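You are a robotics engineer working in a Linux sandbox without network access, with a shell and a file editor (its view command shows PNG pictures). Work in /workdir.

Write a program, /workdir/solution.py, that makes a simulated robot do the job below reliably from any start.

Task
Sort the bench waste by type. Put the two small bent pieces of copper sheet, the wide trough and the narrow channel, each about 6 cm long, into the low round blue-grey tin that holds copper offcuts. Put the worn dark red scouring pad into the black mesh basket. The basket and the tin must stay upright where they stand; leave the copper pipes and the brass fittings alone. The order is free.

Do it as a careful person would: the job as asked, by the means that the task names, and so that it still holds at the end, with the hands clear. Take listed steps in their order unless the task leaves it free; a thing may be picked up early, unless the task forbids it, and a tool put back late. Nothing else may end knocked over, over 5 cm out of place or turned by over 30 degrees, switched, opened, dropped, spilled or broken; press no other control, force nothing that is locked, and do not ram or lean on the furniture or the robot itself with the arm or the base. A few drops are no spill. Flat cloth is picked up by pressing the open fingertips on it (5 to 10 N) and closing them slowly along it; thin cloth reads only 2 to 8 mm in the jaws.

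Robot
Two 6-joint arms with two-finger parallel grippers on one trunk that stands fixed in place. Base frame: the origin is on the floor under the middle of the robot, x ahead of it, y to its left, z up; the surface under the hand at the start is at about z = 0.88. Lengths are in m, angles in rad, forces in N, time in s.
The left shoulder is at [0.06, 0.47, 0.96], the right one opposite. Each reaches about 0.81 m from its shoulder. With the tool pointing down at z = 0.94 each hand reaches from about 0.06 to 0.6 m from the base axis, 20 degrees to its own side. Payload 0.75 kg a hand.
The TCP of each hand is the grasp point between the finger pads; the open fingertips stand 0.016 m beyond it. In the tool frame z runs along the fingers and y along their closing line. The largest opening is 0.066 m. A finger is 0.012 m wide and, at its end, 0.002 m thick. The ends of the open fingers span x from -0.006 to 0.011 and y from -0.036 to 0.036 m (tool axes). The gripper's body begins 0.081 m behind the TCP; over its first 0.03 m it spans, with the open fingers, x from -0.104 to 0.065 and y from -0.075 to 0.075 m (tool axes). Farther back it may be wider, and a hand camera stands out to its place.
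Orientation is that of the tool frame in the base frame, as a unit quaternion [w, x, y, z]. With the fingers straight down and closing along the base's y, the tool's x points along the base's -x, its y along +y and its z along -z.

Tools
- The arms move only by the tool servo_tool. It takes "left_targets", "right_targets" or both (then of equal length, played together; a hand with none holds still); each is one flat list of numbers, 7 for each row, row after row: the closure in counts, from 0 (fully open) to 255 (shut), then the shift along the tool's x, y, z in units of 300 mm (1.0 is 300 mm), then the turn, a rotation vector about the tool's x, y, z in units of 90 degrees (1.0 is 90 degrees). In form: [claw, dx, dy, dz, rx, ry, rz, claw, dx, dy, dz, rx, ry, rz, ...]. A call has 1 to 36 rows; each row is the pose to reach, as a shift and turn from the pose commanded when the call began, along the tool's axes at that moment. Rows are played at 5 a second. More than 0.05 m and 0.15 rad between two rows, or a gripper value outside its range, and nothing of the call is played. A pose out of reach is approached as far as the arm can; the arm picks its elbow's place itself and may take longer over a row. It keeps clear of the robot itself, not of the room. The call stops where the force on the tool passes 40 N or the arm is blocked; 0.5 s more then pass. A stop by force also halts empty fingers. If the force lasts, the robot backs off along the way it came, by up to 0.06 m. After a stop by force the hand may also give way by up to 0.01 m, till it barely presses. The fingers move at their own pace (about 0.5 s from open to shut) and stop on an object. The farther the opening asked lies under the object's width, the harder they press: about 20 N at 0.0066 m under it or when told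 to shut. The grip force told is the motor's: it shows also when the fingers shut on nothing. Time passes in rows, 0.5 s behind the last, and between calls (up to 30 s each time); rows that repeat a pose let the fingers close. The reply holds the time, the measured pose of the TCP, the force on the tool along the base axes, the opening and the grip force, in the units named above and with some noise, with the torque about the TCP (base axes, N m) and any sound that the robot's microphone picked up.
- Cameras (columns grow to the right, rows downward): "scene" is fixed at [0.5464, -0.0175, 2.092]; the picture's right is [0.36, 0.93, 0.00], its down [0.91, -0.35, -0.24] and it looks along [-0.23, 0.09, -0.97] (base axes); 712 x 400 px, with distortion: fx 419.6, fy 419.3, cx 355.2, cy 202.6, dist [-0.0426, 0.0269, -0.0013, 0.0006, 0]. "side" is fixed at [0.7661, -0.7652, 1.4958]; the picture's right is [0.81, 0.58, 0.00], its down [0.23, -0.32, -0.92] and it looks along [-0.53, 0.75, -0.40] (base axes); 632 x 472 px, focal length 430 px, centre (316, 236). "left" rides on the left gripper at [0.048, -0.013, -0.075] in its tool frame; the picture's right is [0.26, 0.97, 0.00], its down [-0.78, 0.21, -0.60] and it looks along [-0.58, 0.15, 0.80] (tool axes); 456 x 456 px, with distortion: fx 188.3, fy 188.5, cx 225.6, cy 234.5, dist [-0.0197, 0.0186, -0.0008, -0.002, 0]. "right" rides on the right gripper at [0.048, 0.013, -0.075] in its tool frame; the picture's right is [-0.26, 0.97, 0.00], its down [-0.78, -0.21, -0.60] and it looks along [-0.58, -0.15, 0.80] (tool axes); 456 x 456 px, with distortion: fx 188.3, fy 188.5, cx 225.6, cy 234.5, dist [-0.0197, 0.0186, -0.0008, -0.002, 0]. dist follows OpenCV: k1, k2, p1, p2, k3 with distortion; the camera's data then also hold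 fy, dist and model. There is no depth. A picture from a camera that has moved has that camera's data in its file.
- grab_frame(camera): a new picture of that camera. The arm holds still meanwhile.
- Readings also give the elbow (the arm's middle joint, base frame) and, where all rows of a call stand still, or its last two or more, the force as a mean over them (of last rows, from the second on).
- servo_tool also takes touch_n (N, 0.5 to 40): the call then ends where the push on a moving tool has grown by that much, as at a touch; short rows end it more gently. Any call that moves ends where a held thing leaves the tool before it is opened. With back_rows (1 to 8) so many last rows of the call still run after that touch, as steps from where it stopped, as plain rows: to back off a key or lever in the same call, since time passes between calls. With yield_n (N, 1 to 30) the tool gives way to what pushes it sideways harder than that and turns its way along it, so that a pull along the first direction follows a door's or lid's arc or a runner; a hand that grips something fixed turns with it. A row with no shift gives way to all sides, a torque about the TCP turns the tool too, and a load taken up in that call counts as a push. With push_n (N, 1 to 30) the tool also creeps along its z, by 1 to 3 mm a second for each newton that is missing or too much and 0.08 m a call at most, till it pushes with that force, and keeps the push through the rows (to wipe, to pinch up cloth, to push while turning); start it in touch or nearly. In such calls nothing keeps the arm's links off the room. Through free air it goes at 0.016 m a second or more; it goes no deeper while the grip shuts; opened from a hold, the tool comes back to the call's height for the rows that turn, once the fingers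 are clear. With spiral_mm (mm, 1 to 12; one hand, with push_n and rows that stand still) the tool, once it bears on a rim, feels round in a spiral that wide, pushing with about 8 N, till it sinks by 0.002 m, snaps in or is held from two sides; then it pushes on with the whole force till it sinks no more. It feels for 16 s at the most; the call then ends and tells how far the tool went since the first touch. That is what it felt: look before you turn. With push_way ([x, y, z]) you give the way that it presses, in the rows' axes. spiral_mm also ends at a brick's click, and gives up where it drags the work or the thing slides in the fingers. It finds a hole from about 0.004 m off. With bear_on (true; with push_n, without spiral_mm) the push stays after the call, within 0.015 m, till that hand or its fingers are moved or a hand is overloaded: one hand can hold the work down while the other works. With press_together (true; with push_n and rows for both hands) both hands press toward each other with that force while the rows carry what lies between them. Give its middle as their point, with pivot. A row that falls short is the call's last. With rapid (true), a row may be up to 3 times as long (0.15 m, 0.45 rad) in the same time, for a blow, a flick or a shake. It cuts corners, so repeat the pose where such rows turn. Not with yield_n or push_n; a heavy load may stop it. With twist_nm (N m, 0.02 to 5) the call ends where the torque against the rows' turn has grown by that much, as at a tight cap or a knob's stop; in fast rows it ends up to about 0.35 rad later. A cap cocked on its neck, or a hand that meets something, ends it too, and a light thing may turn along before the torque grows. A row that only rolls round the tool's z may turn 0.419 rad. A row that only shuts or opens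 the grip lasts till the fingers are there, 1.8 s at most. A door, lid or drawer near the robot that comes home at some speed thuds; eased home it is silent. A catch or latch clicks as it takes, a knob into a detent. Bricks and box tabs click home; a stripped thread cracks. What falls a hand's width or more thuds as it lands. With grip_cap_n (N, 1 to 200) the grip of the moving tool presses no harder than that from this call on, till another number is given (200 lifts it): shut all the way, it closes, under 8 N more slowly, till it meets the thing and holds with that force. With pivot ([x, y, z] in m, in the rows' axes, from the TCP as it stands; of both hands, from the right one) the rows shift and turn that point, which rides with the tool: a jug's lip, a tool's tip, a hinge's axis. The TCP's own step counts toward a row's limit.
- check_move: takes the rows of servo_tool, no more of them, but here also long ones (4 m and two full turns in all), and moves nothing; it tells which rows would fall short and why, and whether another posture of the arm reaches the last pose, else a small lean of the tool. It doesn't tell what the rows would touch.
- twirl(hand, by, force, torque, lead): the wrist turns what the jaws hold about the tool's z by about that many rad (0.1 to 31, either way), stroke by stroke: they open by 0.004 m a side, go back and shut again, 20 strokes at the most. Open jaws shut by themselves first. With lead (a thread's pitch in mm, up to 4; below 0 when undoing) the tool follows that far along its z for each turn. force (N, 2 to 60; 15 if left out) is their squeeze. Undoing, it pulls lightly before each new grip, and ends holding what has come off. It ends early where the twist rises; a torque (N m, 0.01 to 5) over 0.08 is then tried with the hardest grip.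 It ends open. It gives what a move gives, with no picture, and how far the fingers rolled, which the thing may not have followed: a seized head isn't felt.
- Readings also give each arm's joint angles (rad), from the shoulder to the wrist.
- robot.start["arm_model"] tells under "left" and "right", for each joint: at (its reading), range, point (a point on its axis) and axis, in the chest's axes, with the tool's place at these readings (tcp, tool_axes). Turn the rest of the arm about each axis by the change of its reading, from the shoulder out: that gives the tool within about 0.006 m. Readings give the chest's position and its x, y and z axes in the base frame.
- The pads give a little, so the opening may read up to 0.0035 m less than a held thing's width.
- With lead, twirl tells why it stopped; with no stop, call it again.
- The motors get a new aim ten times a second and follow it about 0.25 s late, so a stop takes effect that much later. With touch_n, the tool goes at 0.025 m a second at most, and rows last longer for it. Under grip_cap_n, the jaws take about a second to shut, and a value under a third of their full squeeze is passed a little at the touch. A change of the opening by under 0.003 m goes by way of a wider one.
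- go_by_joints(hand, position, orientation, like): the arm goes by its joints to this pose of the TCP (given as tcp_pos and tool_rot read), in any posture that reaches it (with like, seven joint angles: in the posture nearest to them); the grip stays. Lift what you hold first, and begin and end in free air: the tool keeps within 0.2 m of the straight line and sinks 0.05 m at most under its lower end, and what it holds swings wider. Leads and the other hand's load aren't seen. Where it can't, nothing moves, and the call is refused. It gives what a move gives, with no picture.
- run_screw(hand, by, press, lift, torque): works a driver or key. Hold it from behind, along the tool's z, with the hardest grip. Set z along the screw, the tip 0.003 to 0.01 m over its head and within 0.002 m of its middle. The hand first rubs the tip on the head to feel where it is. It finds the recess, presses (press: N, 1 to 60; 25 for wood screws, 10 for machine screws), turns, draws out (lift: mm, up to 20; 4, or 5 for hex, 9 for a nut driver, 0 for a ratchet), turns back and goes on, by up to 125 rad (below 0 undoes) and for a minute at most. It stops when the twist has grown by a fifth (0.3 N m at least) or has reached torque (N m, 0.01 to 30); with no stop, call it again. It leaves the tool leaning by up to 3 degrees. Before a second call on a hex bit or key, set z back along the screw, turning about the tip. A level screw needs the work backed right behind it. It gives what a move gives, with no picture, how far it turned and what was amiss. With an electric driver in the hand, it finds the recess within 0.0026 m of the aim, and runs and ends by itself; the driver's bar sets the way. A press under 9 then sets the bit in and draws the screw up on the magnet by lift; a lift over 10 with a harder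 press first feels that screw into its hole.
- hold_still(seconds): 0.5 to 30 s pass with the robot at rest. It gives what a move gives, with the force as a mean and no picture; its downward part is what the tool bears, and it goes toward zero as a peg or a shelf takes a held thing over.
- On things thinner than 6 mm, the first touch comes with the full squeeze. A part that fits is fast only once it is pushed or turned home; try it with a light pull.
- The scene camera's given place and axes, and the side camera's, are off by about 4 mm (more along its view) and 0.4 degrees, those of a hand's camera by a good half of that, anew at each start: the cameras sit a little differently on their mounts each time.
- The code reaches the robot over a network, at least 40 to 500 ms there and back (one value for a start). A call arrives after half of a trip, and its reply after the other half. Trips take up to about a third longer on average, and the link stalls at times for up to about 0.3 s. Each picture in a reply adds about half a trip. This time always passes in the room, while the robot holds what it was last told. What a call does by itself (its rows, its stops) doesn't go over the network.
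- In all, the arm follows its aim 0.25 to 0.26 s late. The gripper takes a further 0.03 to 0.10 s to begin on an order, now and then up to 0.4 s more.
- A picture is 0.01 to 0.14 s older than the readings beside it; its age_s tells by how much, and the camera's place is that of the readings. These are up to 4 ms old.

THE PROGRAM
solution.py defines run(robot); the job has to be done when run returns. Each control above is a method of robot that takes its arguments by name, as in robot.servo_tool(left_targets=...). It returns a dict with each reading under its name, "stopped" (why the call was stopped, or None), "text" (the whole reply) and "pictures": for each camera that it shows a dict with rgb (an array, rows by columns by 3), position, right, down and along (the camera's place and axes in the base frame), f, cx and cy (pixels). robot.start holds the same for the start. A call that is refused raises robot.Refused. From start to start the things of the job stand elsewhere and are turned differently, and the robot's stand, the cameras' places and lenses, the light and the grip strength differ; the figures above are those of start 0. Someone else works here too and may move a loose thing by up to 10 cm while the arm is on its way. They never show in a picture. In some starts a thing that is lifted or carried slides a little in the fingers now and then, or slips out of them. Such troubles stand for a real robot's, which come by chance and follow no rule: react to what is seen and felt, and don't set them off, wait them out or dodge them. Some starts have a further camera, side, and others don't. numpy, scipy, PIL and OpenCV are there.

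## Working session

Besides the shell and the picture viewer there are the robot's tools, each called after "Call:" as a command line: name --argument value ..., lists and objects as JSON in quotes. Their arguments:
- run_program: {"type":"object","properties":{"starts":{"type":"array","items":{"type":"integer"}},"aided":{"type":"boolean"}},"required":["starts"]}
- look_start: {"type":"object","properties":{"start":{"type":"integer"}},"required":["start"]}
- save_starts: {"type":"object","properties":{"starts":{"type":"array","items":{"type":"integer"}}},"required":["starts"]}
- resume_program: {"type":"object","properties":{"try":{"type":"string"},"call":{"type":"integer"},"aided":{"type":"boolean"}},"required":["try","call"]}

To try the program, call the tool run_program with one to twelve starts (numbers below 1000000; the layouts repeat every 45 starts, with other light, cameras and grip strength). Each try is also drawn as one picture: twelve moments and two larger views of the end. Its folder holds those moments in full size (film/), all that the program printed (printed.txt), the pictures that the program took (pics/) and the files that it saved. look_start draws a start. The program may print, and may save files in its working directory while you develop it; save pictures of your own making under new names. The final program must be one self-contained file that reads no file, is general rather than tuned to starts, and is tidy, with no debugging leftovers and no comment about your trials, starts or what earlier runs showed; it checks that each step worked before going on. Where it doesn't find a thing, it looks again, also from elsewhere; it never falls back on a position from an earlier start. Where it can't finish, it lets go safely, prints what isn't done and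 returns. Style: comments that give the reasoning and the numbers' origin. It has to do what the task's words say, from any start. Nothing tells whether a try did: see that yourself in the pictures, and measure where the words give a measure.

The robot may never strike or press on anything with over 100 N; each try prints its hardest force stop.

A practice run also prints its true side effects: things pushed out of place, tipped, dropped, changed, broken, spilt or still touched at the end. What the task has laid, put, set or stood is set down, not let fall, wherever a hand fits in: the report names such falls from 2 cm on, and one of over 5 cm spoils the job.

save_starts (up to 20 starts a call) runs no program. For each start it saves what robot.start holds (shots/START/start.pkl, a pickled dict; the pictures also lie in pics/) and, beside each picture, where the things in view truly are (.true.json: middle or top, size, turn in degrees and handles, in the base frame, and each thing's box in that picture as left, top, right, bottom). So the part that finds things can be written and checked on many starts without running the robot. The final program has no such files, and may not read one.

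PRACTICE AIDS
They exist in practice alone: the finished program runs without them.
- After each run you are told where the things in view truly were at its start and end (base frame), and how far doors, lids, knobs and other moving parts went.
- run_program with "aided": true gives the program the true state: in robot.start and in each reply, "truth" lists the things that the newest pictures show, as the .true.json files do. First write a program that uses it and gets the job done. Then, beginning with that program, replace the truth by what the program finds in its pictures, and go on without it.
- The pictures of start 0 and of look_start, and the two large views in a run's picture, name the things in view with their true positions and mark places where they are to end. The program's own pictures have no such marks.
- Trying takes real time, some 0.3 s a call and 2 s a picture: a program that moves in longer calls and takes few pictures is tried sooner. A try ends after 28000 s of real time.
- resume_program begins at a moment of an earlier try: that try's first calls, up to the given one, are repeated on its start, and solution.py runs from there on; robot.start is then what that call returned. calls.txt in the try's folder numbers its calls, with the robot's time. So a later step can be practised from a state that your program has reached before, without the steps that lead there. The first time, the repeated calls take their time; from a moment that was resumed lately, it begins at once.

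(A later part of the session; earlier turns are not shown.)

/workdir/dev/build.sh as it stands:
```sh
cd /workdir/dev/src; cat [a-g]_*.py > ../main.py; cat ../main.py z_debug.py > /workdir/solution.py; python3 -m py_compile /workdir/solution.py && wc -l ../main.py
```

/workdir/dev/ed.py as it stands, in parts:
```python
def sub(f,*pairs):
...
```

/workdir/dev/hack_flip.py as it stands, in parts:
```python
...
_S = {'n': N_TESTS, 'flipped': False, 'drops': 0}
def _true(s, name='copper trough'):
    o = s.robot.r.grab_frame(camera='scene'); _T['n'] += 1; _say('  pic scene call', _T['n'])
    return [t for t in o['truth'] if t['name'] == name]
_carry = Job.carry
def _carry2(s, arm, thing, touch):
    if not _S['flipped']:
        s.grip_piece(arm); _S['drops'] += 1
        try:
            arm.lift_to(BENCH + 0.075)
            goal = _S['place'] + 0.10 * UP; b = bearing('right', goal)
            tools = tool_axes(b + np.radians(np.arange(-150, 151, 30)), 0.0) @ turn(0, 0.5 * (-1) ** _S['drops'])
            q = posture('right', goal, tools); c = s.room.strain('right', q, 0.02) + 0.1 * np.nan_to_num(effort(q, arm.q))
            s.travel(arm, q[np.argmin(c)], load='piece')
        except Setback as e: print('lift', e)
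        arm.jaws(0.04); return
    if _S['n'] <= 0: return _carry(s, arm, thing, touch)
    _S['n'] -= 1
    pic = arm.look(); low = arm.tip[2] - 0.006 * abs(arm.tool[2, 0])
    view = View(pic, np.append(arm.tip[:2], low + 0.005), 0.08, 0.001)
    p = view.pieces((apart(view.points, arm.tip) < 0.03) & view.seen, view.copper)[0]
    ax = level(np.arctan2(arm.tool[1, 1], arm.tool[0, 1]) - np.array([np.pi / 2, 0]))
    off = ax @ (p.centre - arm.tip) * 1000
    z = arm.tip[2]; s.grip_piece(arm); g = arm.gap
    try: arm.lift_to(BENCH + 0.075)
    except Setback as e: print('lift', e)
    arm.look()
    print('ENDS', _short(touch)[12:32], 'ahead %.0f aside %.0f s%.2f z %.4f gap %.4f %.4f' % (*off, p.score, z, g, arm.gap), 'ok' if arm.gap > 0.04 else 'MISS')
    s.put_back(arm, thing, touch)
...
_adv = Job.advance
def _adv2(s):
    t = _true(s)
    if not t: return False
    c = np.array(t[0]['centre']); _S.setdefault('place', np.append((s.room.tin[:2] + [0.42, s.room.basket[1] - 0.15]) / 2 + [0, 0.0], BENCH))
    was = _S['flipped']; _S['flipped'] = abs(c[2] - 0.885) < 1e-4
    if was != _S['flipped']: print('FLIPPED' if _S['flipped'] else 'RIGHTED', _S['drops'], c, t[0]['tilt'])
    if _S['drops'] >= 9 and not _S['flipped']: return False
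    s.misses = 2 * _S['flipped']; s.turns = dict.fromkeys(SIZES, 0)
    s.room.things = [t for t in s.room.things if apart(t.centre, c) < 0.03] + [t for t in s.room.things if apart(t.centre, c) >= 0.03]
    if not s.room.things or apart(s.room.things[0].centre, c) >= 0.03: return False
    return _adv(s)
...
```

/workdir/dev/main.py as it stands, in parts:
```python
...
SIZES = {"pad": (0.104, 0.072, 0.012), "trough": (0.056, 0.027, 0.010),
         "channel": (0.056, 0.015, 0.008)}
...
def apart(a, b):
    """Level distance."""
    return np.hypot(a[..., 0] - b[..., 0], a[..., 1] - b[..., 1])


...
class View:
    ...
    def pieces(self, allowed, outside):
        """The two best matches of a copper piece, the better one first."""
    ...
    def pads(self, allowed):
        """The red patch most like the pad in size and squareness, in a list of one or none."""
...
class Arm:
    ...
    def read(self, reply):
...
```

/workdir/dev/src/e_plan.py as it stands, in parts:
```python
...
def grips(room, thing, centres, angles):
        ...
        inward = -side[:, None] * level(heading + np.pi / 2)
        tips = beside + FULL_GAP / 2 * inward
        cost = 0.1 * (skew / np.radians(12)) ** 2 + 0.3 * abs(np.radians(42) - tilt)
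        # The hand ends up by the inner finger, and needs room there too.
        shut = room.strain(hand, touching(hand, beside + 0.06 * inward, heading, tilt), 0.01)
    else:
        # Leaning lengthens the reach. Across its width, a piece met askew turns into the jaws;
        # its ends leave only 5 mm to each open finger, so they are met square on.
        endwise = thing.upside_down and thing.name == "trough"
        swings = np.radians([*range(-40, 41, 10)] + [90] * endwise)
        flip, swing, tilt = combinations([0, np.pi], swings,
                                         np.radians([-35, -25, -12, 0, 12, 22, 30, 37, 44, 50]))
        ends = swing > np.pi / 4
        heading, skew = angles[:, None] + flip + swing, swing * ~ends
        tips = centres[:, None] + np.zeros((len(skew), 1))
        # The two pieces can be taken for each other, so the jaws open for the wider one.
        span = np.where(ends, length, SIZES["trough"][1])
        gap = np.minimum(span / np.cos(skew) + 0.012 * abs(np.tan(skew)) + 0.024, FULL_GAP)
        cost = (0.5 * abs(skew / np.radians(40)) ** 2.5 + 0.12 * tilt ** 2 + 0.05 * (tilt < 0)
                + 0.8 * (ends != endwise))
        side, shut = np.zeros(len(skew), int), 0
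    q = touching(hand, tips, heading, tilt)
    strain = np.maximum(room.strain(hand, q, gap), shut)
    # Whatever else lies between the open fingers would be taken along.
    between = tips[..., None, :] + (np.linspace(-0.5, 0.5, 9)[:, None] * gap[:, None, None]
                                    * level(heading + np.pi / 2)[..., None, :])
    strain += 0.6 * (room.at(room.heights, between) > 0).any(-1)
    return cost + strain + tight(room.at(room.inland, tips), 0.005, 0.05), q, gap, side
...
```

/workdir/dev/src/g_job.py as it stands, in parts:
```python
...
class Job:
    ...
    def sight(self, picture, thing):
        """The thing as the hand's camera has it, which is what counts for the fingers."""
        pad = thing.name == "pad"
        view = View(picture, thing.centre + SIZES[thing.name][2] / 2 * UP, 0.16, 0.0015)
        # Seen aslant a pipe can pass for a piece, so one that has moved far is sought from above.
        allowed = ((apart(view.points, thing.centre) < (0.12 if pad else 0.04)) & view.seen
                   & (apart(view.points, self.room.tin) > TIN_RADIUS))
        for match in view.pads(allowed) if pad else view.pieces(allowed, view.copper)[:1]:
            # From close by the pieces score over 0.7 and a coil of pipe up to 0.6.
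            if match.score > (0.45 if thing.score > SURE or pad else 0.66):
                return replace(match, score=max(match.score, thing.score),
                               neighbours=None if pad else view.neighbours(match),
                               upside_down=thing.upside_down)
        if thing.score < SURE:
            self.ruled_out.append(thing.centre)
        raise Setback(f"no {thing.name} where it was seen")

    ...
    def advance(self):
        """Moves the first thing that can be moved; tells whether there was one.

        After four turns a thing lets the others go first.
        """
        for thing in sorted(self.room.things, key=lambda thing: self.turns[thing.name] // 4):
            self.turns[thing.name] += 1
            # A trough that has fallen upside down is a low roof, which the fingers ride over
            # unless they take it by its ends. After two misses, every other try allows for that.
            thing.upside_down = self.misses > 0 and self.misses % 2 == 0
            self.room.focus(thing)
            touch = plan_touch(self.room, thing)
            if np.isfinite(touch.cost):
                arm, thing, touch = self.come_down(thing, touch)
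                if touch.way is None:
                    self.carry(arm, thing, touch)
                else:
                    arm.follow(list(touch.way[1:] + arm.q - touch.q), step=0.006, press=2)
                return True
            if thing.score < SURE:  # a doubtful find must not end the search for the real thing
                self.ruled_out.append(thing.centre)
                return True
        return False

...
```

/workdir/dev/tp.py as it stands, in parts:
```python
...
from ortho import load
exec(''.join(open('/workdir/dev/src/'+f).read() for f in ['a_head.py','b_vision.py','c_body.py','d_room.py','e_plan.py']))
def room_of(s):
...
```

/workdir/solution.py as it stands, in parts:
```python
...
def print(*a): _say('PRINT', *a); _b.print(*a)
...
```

```bash
cd /workdir/dev; PYTHONPATH=. python3 - <<'E'
from ed import sub
sub('e_plan.py','''        endwise = thing.upside_down and thing.name == "trough"
        swings = np.radians([*range(-40, 41, 10)] + [90] * endwise)
''','''        swings = np.radians([*range(-40, 41, 10)] + [90] * thing.upside_down)
''','(ends != endwise)','(ends != thing.upside_down)')
sub('g_job.py','thing.upside_down = self.misses > 0 and self.misses % 2 == 0','thing.upside_down = thing.name == "trough" and self.misses > 0 and self.misses % 2 == 0',
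'''        for match in view.pads(allowed) if pad else view.pieces(allowed, view.copper)[:1]:
''','''        matches = view.pads(allowed) if pad else view.pieces(allowed, view.copper)
        # Of two pieces side by side, whose scores differ by 0.1 or so, it keeps to the nearer.
        matches.sort(key=lambda match: 4 * apart(match.centre, thing.centre) - match.score)
        for match in matches[:1]:
''')
E
cd /workdir; sh dev/build.sh; awk 'length>100' dev/main.py
python3 - <<'E'
s=open('/workdir/dev/hack_flip.py').read()
# real job around it: pad first, then flip the trough, then the ordinary program with one miss on the count
s=s.replace("""    if not _S['flipped']:
        s.grip_piece""","""    if thing.name == 'pad' or _S.get('done'): return _carry(s, arm, thing, touch)
    if not _S['flipped']:
        s.grip_piece""")
s=s.replace("""def _adv2(s):
    t = _true(s)
""","""def _adv2(s):
    if _S.get('done') or not s.pad_in_basket: return _adv(s)
    t = _true(s)
""")
s=s.replace("""    if _S['drops'] >= 9 and not _S['flipped']: return False
    s.misses = 2 * _S['flipped']; s.turns = dict.fromkeys(SIZES, 0)
""","""    _S['flipped'] &= t[0]['tilt'] > 150
    s.misses = 0; s.turns = dict.fromkeys(SIZES, 0)
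    if _S['drops'] >= 8 or _S['flipped']:
        _S['done'] = True; s.misses = 1; print('HANDOVER', _S['drops'], t[0]['tilt'])
""")
s=s.replace("""    if was != _S['flipped']: print('FLIPPED' if _S['flipped'] else 'RIGHTED', _S['drops'], c, t[0]['tilt'])\n""","")
s=s.replace("if not s.room.things or apart(s.room.things[0].centre, c) >= 0.03: return False","if not s.room.things or apart(s.room.things[0].centre, c) >= 0.03: _S['done'] = True; print('LOST TRACK')")
open('/workdir/dev/hack_flip2.py','w').write(s)
E
(echo "N_TESTS = 0"; cat dev/hack_flip2.py) >> solution.py; tail -22 solution.py
```

```text
1369 ../main.py
    z = arm.tip[2]; s.grip_piece(arm); g = arm.gap
    try: arm.lift_to(BENCH + 0.075)
    except Setback as e: print('lift', e)
    arm.look()
    print('ENDS', _short(touch)[12:32], 'ahead %.0f aside %.0f s%.2f z %.4f gap %.4f %.4f' % (*off, p.score, z, g, arm.gap), 'ok' if arm.gap > 0.04 else 'MISS')
    s.put_back(arm, thing, touch)
Job.carry = _carry2
_adv = Job.advance
def _adv2(s):
    if _S.get('done') or not s.pad_in_basket: return _adv(s)
    t = _true(s)
    if not t: return False
    c = np.array(t[0]['centre']); _S.setdefault('place', np.append((s.room.tin[:2] + [0.42, s.room.basket[1] - 0.15]) / 2 + [0, 0.0], BENCH))
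    was = _S['flipped']; _S['flipped'] = abs(c[2] - 0.885) < 1e-4
    _S['flipped'] &= t[0]['tilt'] > 150
    s.misses = 0; s.turns = dict.fromkeys(SIZES, 0)
    if _S['drops'] >= 8 or _S['flipped']:
        _S['done'] = True; s.misses = 1; print('HANDOVER', _S['drops'], t[0]['tilt'])
    s.room.things = [t for t in s.room.things if apart(t.centre, c) < 0.03] + [t for t in s.room.things if apart(t.centre, c) >= 0.03]
    if not s.room.things or apart(s.room.things[0].centre, c) >= 0.03: _S['done'] = True; print('LOST TRACK')
    return _adv(s)
Job.advance = _adv2
```

Call:
run_program --starts '[303,321,304,301,348,349,341,343]' --aided true

```text
start 303: the program ran to its end; ended at 351 s after 190 calls; force stops 0; side effects: none; picture: runs/059_start303/film.png
truly, at the start (base frame, m): copper trough middle [0.531, -0.001, 0.884], turned -92.0 degrees; scrap tin middle [0.323, -0.295, 0.903], turned -180.0 degrees; copper channel middle [0.539, -0.076, 0.884], turned -151.0 degrees; scouring pad middle [0.332, 0.011, 0.886]; waste paper basket middle [0.425, 0.247, 1.025], turned 86.0 degrees; wire brush middle [0.26, 0.62, 0.9], turned -88.0 degrees; pipe offcut middle [0.323, -0.313, 0.887], turned -180.0 degrees; pipe offcut middle [0.323, -0.296, 0.887], turned -180.0 degrees; pipe offcut middle [0.323, -0.279, 0.887], turned -180.0 degrees; copper boiler plate middle [0.499, 0.56, 0.883], turned -90.0 degrees; steel parts tray middle [0.54, -0.56, 0.891], turned 0.0 degrees; pen middle [0.3, -0.78, 0.885], turned -85.0 degrees; union nut on the bent pipe middle [0.525, -0.264, 0.885], turned -90.0 degrees; index card middle [0.385, -0.765, 0.88], turned -87.0 degrees; timer dial middle [0.621, 0.586, 0.918], turned to 0.0 degrees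 (shut 0.0, open 120.0); union nut on the gauge pipe middle [0.483, -0.206, 0.886], turned -89.0 degrees
truly, at the end (base frame, m): copper trough middle [0.317, -0.292, 0.895], turned 34.0 degrees; scrap tin middle [0.322, -0.294, 0.903], turned -179.0 degrees; copper channel middle [0.312, -0.291, 0.902], turned -158.0 degrees; scouring pad middle [0.402, 0.275, 0.89]; waste paper basket middle [0.425, 0.247, 1.025], turned 85.0 degrees; wire brush middle [0.26, 0.62, 0.9], turned -88.0 degrees; pen middle [0.3, -0.78, 0.885], turned -85.0 degrees; copper boiler plate middle [0.499, 0.56, 0.883], turned -90.0 degrees; index card middle [0.385, -0.765, 0.88], turned -87.0 degrees; pump lever middle [0.584, -0.78, 1.033], turned to -0.0 degrees (shut 0.0, open 30.0); steel parts tray middle [0.54, -0.56, 0.891], turned 0.0 degrees; steel cab side middle [0.497, 0.73, 0.881], turned -90.0 degrees
truly, parts that move: timer dial turns from 0 (shut) to 120 (open) degrees: 0 at the start, 0 to 0 on the way, 0 at the end; pump lever turns from 0 (shut) to 30 (open) degrees: -0 at the start, -0 to -0 on the way, -0 at the end; valve adjuster turns from -180 (shut) to 180 (open) degrees: 0 at the start, 0 to 0 on the way, -0 at the end; valve adjuster turns from -180 (shut) to 180 (open) degrees: 0 at the start, 0 to 0 on the way, 0 at the end; valve adjuster turns from -180 (shut) to 180 (open) degrees: -0 at the start, -0 to -0 on the way, -0 at the end; valve lever turns from 0 (shut) to 60 (open) degrees: -0 at the start, -0 to -0 on the way, -0 at the end
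HANDOVER 2 179
Carrying the trough: it has slipped out.
Looking again: the trough was not delivered.
All sorted.

start 321: the program ran to its end; ended at 513 s after 246 calls; force stops 0; side effects: none; picture: runs/059_start321/film.png
truly, at the start (base frame, m): copper trough middle [0.494, -0.111, 0.884], turned -108.0 degrees; scrap tin middle [0.274, -0.427, 0.903], turned -67.0 degrees; copper channel middle [0.552, -0.231, 0.884], turned 126.0 degrees; scouring pad middle [0.275, -0.164, 0.886]; waste paper basket middle [0.448, 0.175, 1.025], turned -96.0 degrees; wire brush middle [0.26, 0.47, 0.9], turned -88.0 degrees; pipe offcut middle [0.29, -0.421, 0.887], turned -67.0 degrees; pipe offcut middle [0.275, -0.427, 0.887], turned -67.0 degrees; pipe offcut middle [0.259, -0.434, 0.887], turned -67.0 degrees; copper boiler plate middle [0.499, 0.41, 0.883], turned -90.0 degrees; union nut on the gauge pipe middle [0.483, -0.356, 0.886], turned -89.0 degrees; steel cab side middle [0.497, 0.58, 0.881], turned -90.0 degrees; pressure gauge middle [0.552, -0.367, 0.89], turned -89.0 degrees; thick copper pipe middle [0.544, -0.345, 0.887], turned -90.0 degrees; bent copper pipe middle [0.56, -0.433, 0.887], turned -90.0 degrees; thin copper pipe middle [0.57, -0.351, 0.882], turned -90.0 degrees
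truly, at the end (base frame, m): copper trough middle [0.273, -0.418, 0.892], turned 45.0 degrees; scrap tin middle [0.268, -0.429, 0.903], turned -68.0 degrees; copper channel middle [0.259, -0.432, 0.899], turned -135.0 degrees; scouring pad middle [0.403, 0.188, 0.89]; waste paper basket middle [0.448, 0.175, 1.025], turned -96.0 degrees; wire brush middle [0.26, 0.47, 0.9], turned -88.0 degrees; vice jaw middle [0.214, 0.8, 0.948], slid to 0.0 (shut 0.0, open 0.08); pipe offcut middle [0.253, -0.438, 0.887], turned -73.0 degrees; vice screw bar middle [0.135, 0.8, 0.926], turned to 0.0 degrees (shut 0.0, open 200.0); steel cab side middle [0.497, 0.58, 0.881], turned -90.0 degrees
truly, parts that move: vice jaw slides from 0 (shut) to 80 (open) mm: 0 at the start, 0 to 0 on the way, 0 at the end; vice screw bar turns from 0 (shut) to 200 (open) degrees: 0 at the start, 0 to 0 on the way, 0 at the end; bath lid turns from 0 (shut) to 105 (open) degrees: -0 at the start, -0 to -0 on the way, -0 at the end; timer dial turns from 0 (shut) to 120 (open) degrees: 0 at the start, 0 to 0 on the way, 0 at the end; valve adjuster turns from -180 (shut) to 180 (open) degrees: 0 at the start, 0 to 0 on the way, 0 at the end; valve adjuster turns from -180 (shut) to 180 (open) degrees: -0 at the start, -0 to -0 on the way, -0 at the end; valve adjuster turns from -180 (shut) to 180 (open) degrees: 0 at the start, 0 to 0 on the way, 0 at the end; start button slides from 0 (shut) to 3 (open) mm: -0 at the start, -0 to -0 on the way, -0 at the end
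lift stopped in row 7 (right hand): the held thing left the tool; the commanded pose is now the measured one
HANDOVER 4 179
Carrying the trough: it has slipped out.
Looking again: the trough was not delivered.
Looking again: no channel where it was seen.
Carrying the channel: stopped in row 9 (right hand): the held thing left the tool; the commanded pose is now the measured one.
Carrying the channel: it has slipped out.
Looking again: the channel was not delivered.
All sorted.

start 304: the program ran to its end; ended at 524 s after 353 calls; force stops 0; side effects: none; picture: runs/059_start304/film.png
truly, at the start (base frame, m): copper trough middle [0.555, -0.015, 0.884], turned -87.0 degrees; scrap tin middle [0.366, -0.294, 0.903], turned 141.0 degrees; copper channel middle [0.48, -0.013, 0.884], turned -113.0 degrees; scouring pad middle [0.368, -0.035, 0.886]; waste paper basket middle [0.393, 0.251, 1.025], turned -155.0 degrees; wire brush middle [0.26, 0.62, 0.9], turned -88.0 degrees; pipe offcut middle [0.355, -0.307, 0.887], turned 141.0 degrees; pipe offcut middle [0.365, -0.294, 0.887], turned 141.0 degrees; pipe offcut middle [0.376, -0.281, 0.887], turned 141.0 degrees; copper boiler plate middle [0.499, 0.56, 0.883], turned -90.0 degrees; steel parts tray middle [0.54, -0.56, 0.891], turned 0.0 degrees; pen middle [0.3, -0.78, 0.885], turned -85.0 degrees; union nut on the bent pipe middle [0.525, -0.264, 0.885], turned -90.0 degrees; index card middle [0.385, -0.765, 0.88], turned -87.0 degrees; timer dial middle [0.621, 0.586, 0.918], turned to 0.0 degrees (shut 0.0, open 120.0); steel cab side middle [0.497, 0.73, 0.881], turned -90.0 degrees
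truly, at the end (base frame, m): copper trough middle [0.361, -0.297, 0.895], turned 142.0 degrees; scrap tin middle [0.366, -0.295, 0.903], turned 141.0 degrees; copper channel middle [0.364, -0.298, 0.893], turned -116.0 degrees; scouring pad middle [0.349, 0.27, 0.89]; waste paper basket middle [0.393, 0.251, 1.025], turned -155.0 degrees; wire brush middle [0.26, 0.62, 0.9], turned -88.0 degrees; pen middle [0.3, -0.78, 0.885], turned -85.0 degrees; copper boiler plate middle [0.499, 0.56, 0.883], turned -90.0 degrees; index card middle [0.385, -0.765, 0.88], turned -87.0 degrees; pump lever middle [0.584, -0.78, 1.033], turned to -0.0 degrees (shut 0.0, open 30.0); steel parts tray middle [0.54, -0.56, 0.891], turned 0.0 degrees; steel cab side middle [0.497, 0.73, 0.881], turned -90.0 degrees
truly, parts that move: timer dial turns from 0 (shut) to 120 (open) degrees: 0 at the start, 0 to 0 on the way, 0 at the end; pump lever turns from 0 (shut) to 30 (open) degrees: -0 at the start, -0 to -0 on the way, -0 at the end; valve adjuster turns from -180 (shut) to 180 (open) degrees: 0 at the start, 0 to 0 on the way, 0 at the end; valve adjuster turns from -180 (shut) to 180 (open) degrees: -0 at the start, -0 to -0 on the way, -0 at the end; valve adjuster turns from -180 (shut) to 180 (open) degrees: 0 at the start, 0 to 0 on the way, 0 at the end; bath lid turns from 0 (shut) to 105 (open) degrees: -0 at the start, -0 to -0 on the way, -0 at the end; valve lever turns from 0 (shut) to 60 (open) degrees: -0 at the start, -0 to -0 on the way, -0 at the end; valve spindle slides from 0 (shut) to 2 (open) mm: -0 at the start, -0 to -0 on the way, -0 at the end
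Looking again: the pad was not delivered.
HANDOVER 2 179
Looking again: no trough where it was seen.
Looking again: the trough was not delivered.
Looking again: the trough was not delivered.
Looking again: the trough was not delivered.
All sorted.

start 301: the program ran to its end; ended at 383 s after 213 calls; force stops 0; side effects: none; picture: runs/059_start301/film.png
truly, at the start (base frame, m): copper trough middle [0.483, -0.122, 0.884], turned -56.0 degrees; scrap tin middle [0.305, -0.398, 0.903], turned -139.0 degrees; copper channel middle [0.565, -0.177, 0.884], turned 7.0 degrees; scouring pad middle [0.361, -0.211, 0.886]; waste paper basket middle [0.397, 0.181, 1.025], turned 82.0 degrees; wire brush middle [0.26, 0.52, 0.9], turned -88.0 degrees; pipe offcut middle [0.316, -0.411, 0.887], turned -139.0 degrees; pipe offcut middle [0.305, -0.399, 0.887], turned -139.0 degrees; pipe offcut middle [0.294, -0.386, 0.887], turned -139.0 degrees; copper boiler plate middle [0.499, 0.46, 0.883], turned -90.0 degrees; union nut on the bent pipe middle [0.525, -0.364, 0.885], turned -90.0 degrees; steel cab side middle [0.497, 0.63, 0.881], turned -90.0 degrees; pressure gauge middle [0.552, -0.317, 0.89], turned -89.0 degrees; bent copper pipe middle [0.56, -0.383, 0.887], turned -90.0 degrees; thick copper pipe middle [0.544, -0.295, 0.887], turned -90.0 degrees; timer dial middle [0.621, 0.486, 0.918], turned to 0.0 degrees (shut 0.0, open 120.0)
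truly, at the end (base frame, m): copper trough middle [0.297, -0.402, 0.897], turned 81.0 degrees; scrap tin middle [0.299, -0.402, 0.903], turned -139.0 degrees; copper channel middle [0.297, -0.403, 0.893], turned -1.0 degrees; scouring pad middle [0.377, 0.187, 0.919]; waste paper basket middle [0.397, 0.181, 1.025], turned 82.0 degrees; wire brush middle [0.26, 0.52, 0.9], turned -88.0 degrees; pipe offcut middle [0.289, -0.389, 0.887], turned -138.0 degrees; vice jaw middle [0.214, 0.85, 0.948], slid to 0.0 (shut 0.0, open 0.08); steel cab side middle [0.497, 0.63, 0.881], turned -90.0 degrees; copper boiler plate middle [0.499, 0.46, 0.883], turned -90.0 degrees
truly, parts that move: timer dial turns from 0 (shut) to 120 (open) degrees: 0 at the start, 0 to 0 on the way, 0 at the end; vice jaw slides from 0 (shut) to 80 (open) mm: 0 at the start, 0 to 0 on the way, 0 at the end; valve adjuster turns from -180 (shut) to 180 (open) degrees: -0 at the start, -0 to -0 on the way, -0 at the end; valve adjuster turns from -180 (shut) to 180 (open) degrees: 0 at the start, 0 to 0 on the way, 0 at the end; valve adjuster turns from -180 (shut) to 180 (open) degrees: -0 at the start, -0 to -0 on the way, -0 at the end; bath lid turns from 0 (shut) to 105 (open) degrees: -0 at the start, -0 to -0 on the way, -0 at the end; vice screw bar turns from 0 (shut) to 200 (open) degrees: 0 at the start, 0 to 0 on the way, 0 at the end
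HANDOVER 1 179
Looking again: no trough where it was seen.
Carrying the trough: it has slipped out.
Looking again: the trough was not delivered.
Looking again: the trough was not delivered.
All sorted.

start 348: the program ran to its end; ended at 512 s after 309 calls; force stops 0; side effects: none; picture: runs/059_start348/film.png
truly, at the start (base frame, m): copper trough middle [0.531, -0.001, 0.884], turned -92.0 degrees; scrap tin middle [0.323, -0.295, 0.903], turned -180.0 degrees; copper channel middle [0.539, -0.076, 0.884], turned -151.0 degrees; scouring pad middle [0.332, 0.011, 0.886]; waste paper basket middle [0.425, 0.247, 1.025], turned 86.0 degrees; wire brush middle [0.26, 0.62, 0.9], turned -88.0 degrees; pipe offcut middle [0.323, -0.313, 0.887], turned -180.0 degrees; pipe offcut middle [0.323, -0.296, 0.887], turned -180.0 degrees; pipe offcut middle [0.323, -0.279, 0.887], turned -180.0 degrees; copper boiler plate middle [0.499, 0.56, 0.883], turned -90.0 degrees; steel parts tray middle [0.54, -0.56, 0.891], turned 0.0 degrees; pen middle [0.3, -0.78, 0.885], turned -85.0 degrees; index card middle [0.385, -0.765, 0.88], turned -87.0 degrees; timer dial middle [0.621, 0.586, 0.918], turned to 0.0 degrees (shut 0.0, open 120.0); steel cab side middle [0.497, 0.73, 0.881], turned -90.0 degrees; bent copper pipe middle [0.56, -0.283, 0.887], turned -90.0 degrees
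truly, at the end (base frame, m): copper trough middle [0.319, -0.3, 0.892], turned 66.0 degrees; scrap tin middle [0.318, -0.295, 0.903], turned 179.0 degrees; copper channel middle [0.307, -0.284, 0.896], turned -157.0 degrees; scouring pad middle [0.381, 0.263, 0.89]; waste paper basket middle [0.425, 0.247, 1.025], turned 85.0 degrees; wire brush middle [0.26, 0.62, 0.9], turned -88.0 degrees; pen middle [0.3, -0.78, 0.885], turned -85.0 degrees; copper boiler plate middle [0.499, 0.56, 0.883], turned -90.0 degrees; index card middle [0.385, -0.765, 0.88], turned -87.0 degrees; pump lever middle [0.584, -0.78, 1.033], turned to -0.0 degrees (shut 0.0, open 30.0); steel cab side middle [0.497, 0.73, 0.881], turned -90.0 degrees; steel parts tray middle [0.54, -0.56, 0.891], turned 0.0 degrees
truly, parts that move: timer dial turns from 0 (shut) to 120 (open) degrees: 0 at the start, 0 to 0 on the way, 0 at the end; pump lever turns from 0 (shut) to 30 (open) degrees: -0 at the start, -0 to -0 on the way, -0 at the end; valve adjuster turns from -180 (shut) to 180 (open) degrees: 0 at the start, 0 to 0 on the way, 0 at the end; valve adjuster turns from -180 (shut) to 180 (open) degrees: 0 at the start, 0 to 0 on the way, 0 at the end; valve adjuster turns from -180 (shut) to 180 (open) degrees: -0 at the start, -0 to -0 on the way, -0 at the end; valve lever turns from 0 (shut) to 60 (open) degrees: -0 at the start, -0 to -0 on the way, -0 at the end
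HANDOVER 7 179
Looking again: the trough was not delivered.
All sorted.

start 349: the program ran to its end; ended at 513 s after 308 calls; force stops 0; side effects: none; picture: runs/059_start349/film.png
truly, at the start (base frame, m): copper trough middle [0.555, -0.015, 0.884], turned -87.0 degrees; scrap tin middle [0.366, -0.294, 0.903], turned 141.0 degrees; copper channel middle [0.48, -0.013, 0.884], turned -113.0 degrees; scouring pad middle [0.368, -0.035, 0.886]; waste paper basket middle [0.393, 0.251, 1.025], turned -155.0 degrees; wire brush middle [0.26, 0.62, 0.9], turned -88.0 degrees; pipe offcut middle [0.355, -0.307, 0.887], turned 141.0 degrees; pipe offcut middle [0.365, -0.294, 0.887], turned 141.0 degrees; pipe offcut middle [0.376, -0.281, 0.887], turned 141.0 degrees; copper boiler plate middle [0.499, 0.56, 0.883], turned -90.0 degrees; steel parts tray middle [0.54, -0.56, 0.891], turned 0.0 degrees; pen middle [0.3, -0.78, 0.885], turned -85.0 degrees; union nut on the bent pipe middle [0.525, -0.264, 0.885], turned -90.0 degrees; index card middle [0.385, -0.765, 0.88], turned -87.0 degrees; timer dial middle [0.621, 0.586, 0.918], turned to 0.0 degrees (shut 0.0, open 120.0); steel cab side middle [0.497, 0.73, 0.881], turned -90.0 degrees
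truly, at the end (base frame, m): copper trough middle [0.375, -0.292, 0.897], turned -180.0 degrees; scrap tin middle [0.366, -0.294, 0.903], turned 141.0 degrees; copper channel middle [0.364, -0.293, 0.893], turned -123.0 degrees; scouring pad middle [0.376, 0.246, 0.89]; waste paper basket middle [0.393, 0.251, 1.025], turned -155.0 degrees; wire brush middle [0.26, 0.62, 0.9], turned -88.0 degrees; pen middle [0.3, -0.78, 0.885], turned -85.0 degrees; copper boiler plate middle [0.499, 0.56, 0.883], turned -90.0 degrees; index card middle [0.385, -0.765, 0.88], turned -87.0 degrees; pump lever middle [0.584, -0.78, 1.033], turned to -0.0 degrees (shut 0.0, open 30.0); steel cab side middle [0.497, 0.73, 0.881], turned -90.0 degrees; steel parts tray middle [0.54, -0.56, 0.891], turned 0.0 degrees
truly, parts that move: timer dial turns from 0 (shut) to 120 (open) degrees: 0 at the start, 0 to 0 on the way, 0 at the end; pump lever turns from 0 (shut) to 30 (open) degrees: -0 at the start, -0 to -0 on the way, -0 at the end; valve adjuster turns from -180 (shut) to 180 (open) degrees: 0 at the start, 0 to 0 on the way, -0 at the end; valve adjuster turns from -180 (shut) to 180 (open) degrees: 0 at the start, 0 to 0 on the way, 0 at the end; valve adjuster turns from -180 (shut) to 180 (open) degrees: -0 at the start, -0 to -0 on the way, -0 at the end; valve spindle slides from 0 (shut) to 2 (open) mm: -0 at the start, -0 to -0 on the way, -0 at the end; valve lever turns from 0 (shut) to 60 (open) degrees: -0 at the start, -0 to -0 on the way, -0 at the end
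Looking again: the pad was not delivered.
HANDOVER 2 179
Looking again: the trough was not delivered.
Carrying the trough: it has slipped out.
Looking again: the trough was not delivered.
Looking again: the trough was not delivered.
All sorted.

start 341: the program ran to its end; ended at 497 s after 316 calls; force stops 0; side effects: none; picture: runs/059_start341/film.png
truly, at the start (base frame, m): copper trough middle [0.484, 0.014, 0.884], turned 34.0 degrees; scrap tin middle [0.362, -0.259, 0.903], turned -94.0 degrees; copper channel middle [0.502, -0.082, 0.884], turned 143.0 degrees; scouring pad middle [0.358, 0.03, 0.886]; waste paper basket middle [0.402, 0.277, 1.025], turned -17.0 degrees; wire brush middle [0.26, 0.62, 0.9], turned -88.0 degrees; pipe offcut middle [0.346, -0.258, 0.887], turned -94.0 degrees; pipe offcut middle [0.362, -0.259, 0.887], turned -94.0 degrees; copper boiler plate middle [0.499, 0.56, 0.883], turned -90.0 degrees; pipe offcut middle [0.379, -0.261, 0.887], turned -94.0 degrees; steel parts tray middle [0.54, -0.56, 0.891], turned 0.0 degrees; pen middle [0.3, -0.78, 0.885], turned -85.0 degrees; union nut on the bent pipe middle [0.525, -0.264, 0.885], turned -90.0 degrees; index card middle [0.385, -0.765, 0.88], turned -87.0 degrees; timer dial middle [0.621, 0.586, 0.918], turned to 0.0 degrees (shut 0.0, open 120.0); union nut on the gauge pipe middle [0.483, -0.206, 0.886], turned -89.0 degrees
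truly, at the end (base frame, m): copper trough middle [0.362, -0.266, 0.894], turned 61.0 degrees; scrap tin middle [0.362, -0.259, 0.903], turned -94.0 degrees; copper channel middle [0.358, -0.249, 0.899], turned 160.0 degrees; scouring pad middle [0.366, 0.305, 0.89]; waste paper basket middle [0.402, 0.277, 1.025], turned -17.0 degrees; wire brush middle [0.26, 0.62, 0.9], turned -88.0 degrees; pen middle [0.3, -0.78, 0.885], turned -85.0 degrees; copper boiler plate middle [0.499, 0.56, 0.883], turned -90.0 degrees; index card middle [0.385, -0.765, 0.88], turned -87.0 degrees; pump lever middle [0.584, -0.78, 1.033], turned to -0.0 degrees (shut 0.0, open 30.0); steel parts tray middle [0.54, -0.56, 0.891], turned 0.0 degrees; steel cab side middle [0.497, 0.73, 0.881], turned -90.0 degrees
truly, parts that move: timer dial turns from 0 (shut) to 120 (open) degrees: 0 at the start, 0 to 0 on the way, 0 at the end; pump lever turns from 0 (shut) to 30 (open) degrees: -0 at the start, -0 to -0 on the way, -0 at the end; valve adjuster turns from -180 (shut) to 180 (open) degrees: 0 at the start, 0 to 0 on the way, 0 at the end; valve adjuster turns from -180 (shut) to 180 (open) degrees: 0 at the start, 0 to 0 on the way, 0 at the end; valve adjuster turns from -180 (shut) to 180 (open) degrees: -0 at the start, -0 to -0 on the way, -0 at the end; valve lever turns from 0 (shut) to 60 (open) degrees: -0 at the start, -0 to -0 on the way, -0 at the end
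Looking again: the pad was not delivered.
HANDOVER 8 27
All sorted.

start 343: the program ran to its end; ended at 418 s after 240 calls; force stops 0; side effects: none; picture: runs/059_start343/film.png
truly, at the start (base frame, m): copper trough middle [0.527, 0.114, 0.884], turned -118.0 degrees; scrap tin middle [0.372, -0.189, 0.903], turned 13.0 degrees; copper channel middle [0.477, 0.026, 0.884], turned 115.0 degrees; scouring pad middle [0.272, 0.062, 0.886]; waste paper basket middle [0.346, 0.331, 1.025], turned -103.0 degrees; pen middle [0.3, -0.68, 0.885], turned -85.0 degrees; index card middle [0.385, -0.665, 0.88], turned -87.0 degrees; steel parts tray middle [0.54, -0.46, 0.891], turned 0.0 degrees; pump lever middle [0.584, -0.68, 1.033], turned to -0.0 degrees (shut 0.0, open 30.0); pipe offcut middle [0.376, -0.205, 0.887], turned 13.0 degrees; blanking plug middle [0.595, -0.585, 0.916], turned -90.0 degrees; copper boiler plate middle [0.499, 0.66, 0.883], turned -90.0 degrees; pipe offcut middle [0.372, -0.188, 0.887], turned 13.0 degrees; wire brush middle [0.26, 0.72, 0.9], turned -88.0 degrees; pipe offcut middle [0.368, -0.172, 0.887], turned 13.0 degrees; rubber stamp middle [0.37, -0.8, 0.919], turned -80.0 degrees
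truly, at the end (base frame, m): copper trough middle [0.371, -0.189, 0.891], turned -91.0 degrees; scrap tin middle [0.37, -0.189, 0.903], turned 14.0 degrees; copper channel middle [0.375, -0.197, 0.897], turned 153.0 degrees; scouring pad middle [0.341, 0.324, 0.89]; waste paper basket middle [0.346, 0.331, 1.025], turned -103.0 degrees; wire brush middle [0.26, 0.72, 0.9], turned -88.0 degrees; pen middle [0.3, -0.68, 0.885], turned -85.0 degrees; index card middle [0.385, -0.665, 0.88], turned -87.0 degrees; pump lever middle [0.584, -0.68, 1.033], turned to -0.0 degrees (shut 0.0, open 30.0); rubber stamp middle [0.37, -0.8, 0.919], turned -80.0 degrees; copper boiler plate middle [0.499, 0.66, 0.883], turned -90.0 degrees; blanking plug middle [0.595, -0.585, 0.916], turned -90.0 degrees
truly, parts that move: pump lever turns from 0 (shut) to 30 (open) degrees: -0 at the start, -0 to -0 on the way, -0 at the end; valve adjuster turns from -180 (shut) to 180 (open) degrees: 0 at the start, 0 to 0 on the way, -0 at the end; valve adjuster turns from -180 (shut) to 180 (open) degrees: 0 at the start, 0 to 0 on the way, 0 at the end; valve adjuster turns from -180 (shut) to 180 (open) degrees: -0 at the start, -0 to -0 on the way, -0 at the end; pump ram slides from -1 (shut) to 20 (open) mm: 0 at the start, 0 to 0 on the way, 0 at the end; release lever turns from 0 (shut) to 90 (open) degrees: 0 at the start, 0 to 0 on the way, 0 at the end; valve lever turns from 0 (shut) to 60 (open) degrees: -0 at the start, -0 to -0 on the way, -0 at the end
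HANDOVER 2 179
Looking again: the trough was not delivered.
All sorted.
```

```bash
cd /workdir; sh dev/build.sh; wc -l dev/main.py solution.py; awk 'length>100' dev/main.py; diff dev/main.py solution.py | head -80; ls runs | tail -20
```

```text
1369 ../main.py
  1369 dev/main.py
  1453 solution.py
  2822 total
1369a1370,1453
> 
> 
> # ---- DEV ONLY
> import time as _time, builtins as _b, functools as _ft, traceback as _tb
> _log = open('log.txt', 'w')
> _T = {'t': 0, 'n': 0, 'truth': {}}
> def _say(*a): _b.print('%5.1f' % _T['t'], *a, file=_log, flush=True)
> def print(*a): _say('PRINT', *a); _b.print(*a)
> np.set_printoptions(precision=3, suppress=True, linewidth=200)
> def _short(x):
>     if isinstance(x, Thing): return '%s(%.4f %.4f a%.0f s%.2f)' % (x.name, x.centre[0], x.centre[1], np.degrees(x.angle), x.score)
>     if isinstance(x, Touch):
>         if x.q is None or np.isnan(x.q).any() or np.isinf(x.cost): return 'Touch(none)'
>         e, w, t, f, R = links(x.hand, x.q)
>         return 'Touch(%s c%.2f tilt%.0f hd%.0f d%.3f gap%.3f q%s%s)' % (x.hand, x.cost, np.degrees(np.arccos(-R[2, 2])), np.degrees(np.arctan2(R[1,1],R[0,1]))-90, np.linalg.norm(w - SHOULDERS[x.hand]), x.gap, x.q.round(2), '' if x.way is None else ' by %s' % (tool_pose(x.hand, x.way[-1])[0] - t)[:2])
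>     if isinstance(x, (list, tuple)): return '[' + ', '.join(_short(i) for i in x) + ']'
>     if isinstance(x, np.ndarray): return str(x.round(4)) if x.size <= 6 else 'arr%s' % (x.shape,)
>     if isinstance(x, (float, np.floating)): return '%.3f' % x
>     return str(x)[:40]
> def _wrap(f, name):
>     @_ft.wraps(f)
>     def g(*a, **k):
>         t = _time.process_time(); r = f(*a, **k); t = _time.process_time() - t
>         _say('  ' + name, _short(r), '%.1fs' % t if t > 1 else ''); return r
>     return g
> for _n in ['find_basket', 'find_tin', 'near_corner', 'in_hand', 'tin_below', 'plan_grip', 'plan_slide', 'plan_descent']:
>     globals()[_n] = _wrap(globals()[_n], _n)
> Room.tin_differs = _wrap(Room.tin_differs, 'tin_differs'); View.pads = _wrap(View.pads, 'pads'); View.pieces = _wrap(View.pieces, 'pieces')
> _pr = plan_route
> def plan_route(*a):
>     r = _pr(*a)
>     if len(r) > 1: _say('  route', _short(r))
>     return r
> def _enter(cls, n):
>     f = getattr(cls, n)
>     def g(*a, **k): _say('==', n, *[_short(x) for x in a[1:] if isinstance(x, (Thing, Touch))]); return f(*a, **k)
>     setattr(cls, n, g)
> for _n in ['survey', 'come_down', 'carry', 'put_in_tin', 'put_in_basket']: _enter(Job, _n)
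> _follow = Arm.follow
> def _f(s, knots, **k):
>     _T['quiet'] = True
>     try: _follow(s, knots, **k)
>     finally:
>         _T['quiet'] = False
>         p, R = tool_pose(s.hand, np.array(knots[-1])); o = _T['o']
>         _say(s.hand[0], 'go', s.tip, 'err', ((s.tip - p - R @ TIP) * 1000).round(), 'dq', ((s.q - knots[-1]) * 1000).round(), 'F', np.round(o[s.hand + '_ft_force']), 'g', s.gap, 'press' if k.get('press') else '')
> Arm.follow = _f
> _land = Arm.land
> def _l(s, low):
>     _T['quiet'] = True; _T['zs'] = [round(s.tip[2] * 1000, 1)]
>     try: _land(s, low)
>     finally: _T['quiet'] = False; _say(s.hand[0], 'land', s.tip, 'low %.3f' % low, *_T['zs'], 'F', np.round(_T['o'][s.hand + '_ft_force']))
> Arm.land = _l
> _eu = Arm.ease_up
> def _e(s, h):
>     _T['quiet'] = True; _T['zs'] = [round(s.tip[2] * 1000, 1)]
>     try: _eu(s, h)
>     finally: _T['quiet'] = False; _say(s.hand[0], 'ease', *_T['zs'])
> Arm.ease_up = _e
> class _Spy:
>     def __init__(s, r): s.r = r; s.start = r.start; s.Refused = r.Refused
>     def hold_still(s, **k):
>         o = s.r.hold_still(**k); _T['t'] = o['time_s']; _T['n'] += 1; return o
>     def grab_frame(s, camera):
>         o = s.r.grab_frame(camera=camera); _T['n'] += 1
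>         tr = ['%s %s' % (t['name'].split()[-1], t['centre']) for t in o.get('truth', []) if t['name'].split()[-1] in ('trough', 'channel', 'pad', 'tin', 'basket')]
>         _say('  pic', camera, 'call', _T['n'], *tr); return o
>     def servo_tool(s, **k):
>         try: o = s.r.servo_tool(**k)
>         except s.Refused as e: _say('REFUSED', e); raise
>         _T['t'] = o['time_s']; _T['o'] = o; _T['n'] += 1; h = 'left' if 'left_targets' in k else 'right'
>         tip = np.array(o[h + '_tcp_pos']) + Rotation.from_quat(np.roll(o[h + '_tool_rot'], -1)).as_matrix() @ TIP
>         _T.setdefault('zs', []).append(round(tip[2] * 1000, 1))
>         if not _T.get('quiet'): _say(h[0], 'jaws', tip, 'F', np.round(o[h + '_ft_force']), 'g', o[h + '_finger_gap'], o[h + '_grip_force'])
>         if o['stopped']: _say('STOP call', _T['n'], o['stopped'])
>         for l in o['text'].split('\n'):
>             if 'reach' in l or 'sound' in l or 'hear' in l: _say('TEXT', l[:200])
>         return o
> _run = run
056_start321
056_start327
056_start333
056_start339
056_start345
057_start321
058_start296
058_start301
058_start303
058_start304
058_start321
058_start339
059_start301
059_start303
059_start304
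059_start321
059_start341
059_start343
059_start348
059_start349
```

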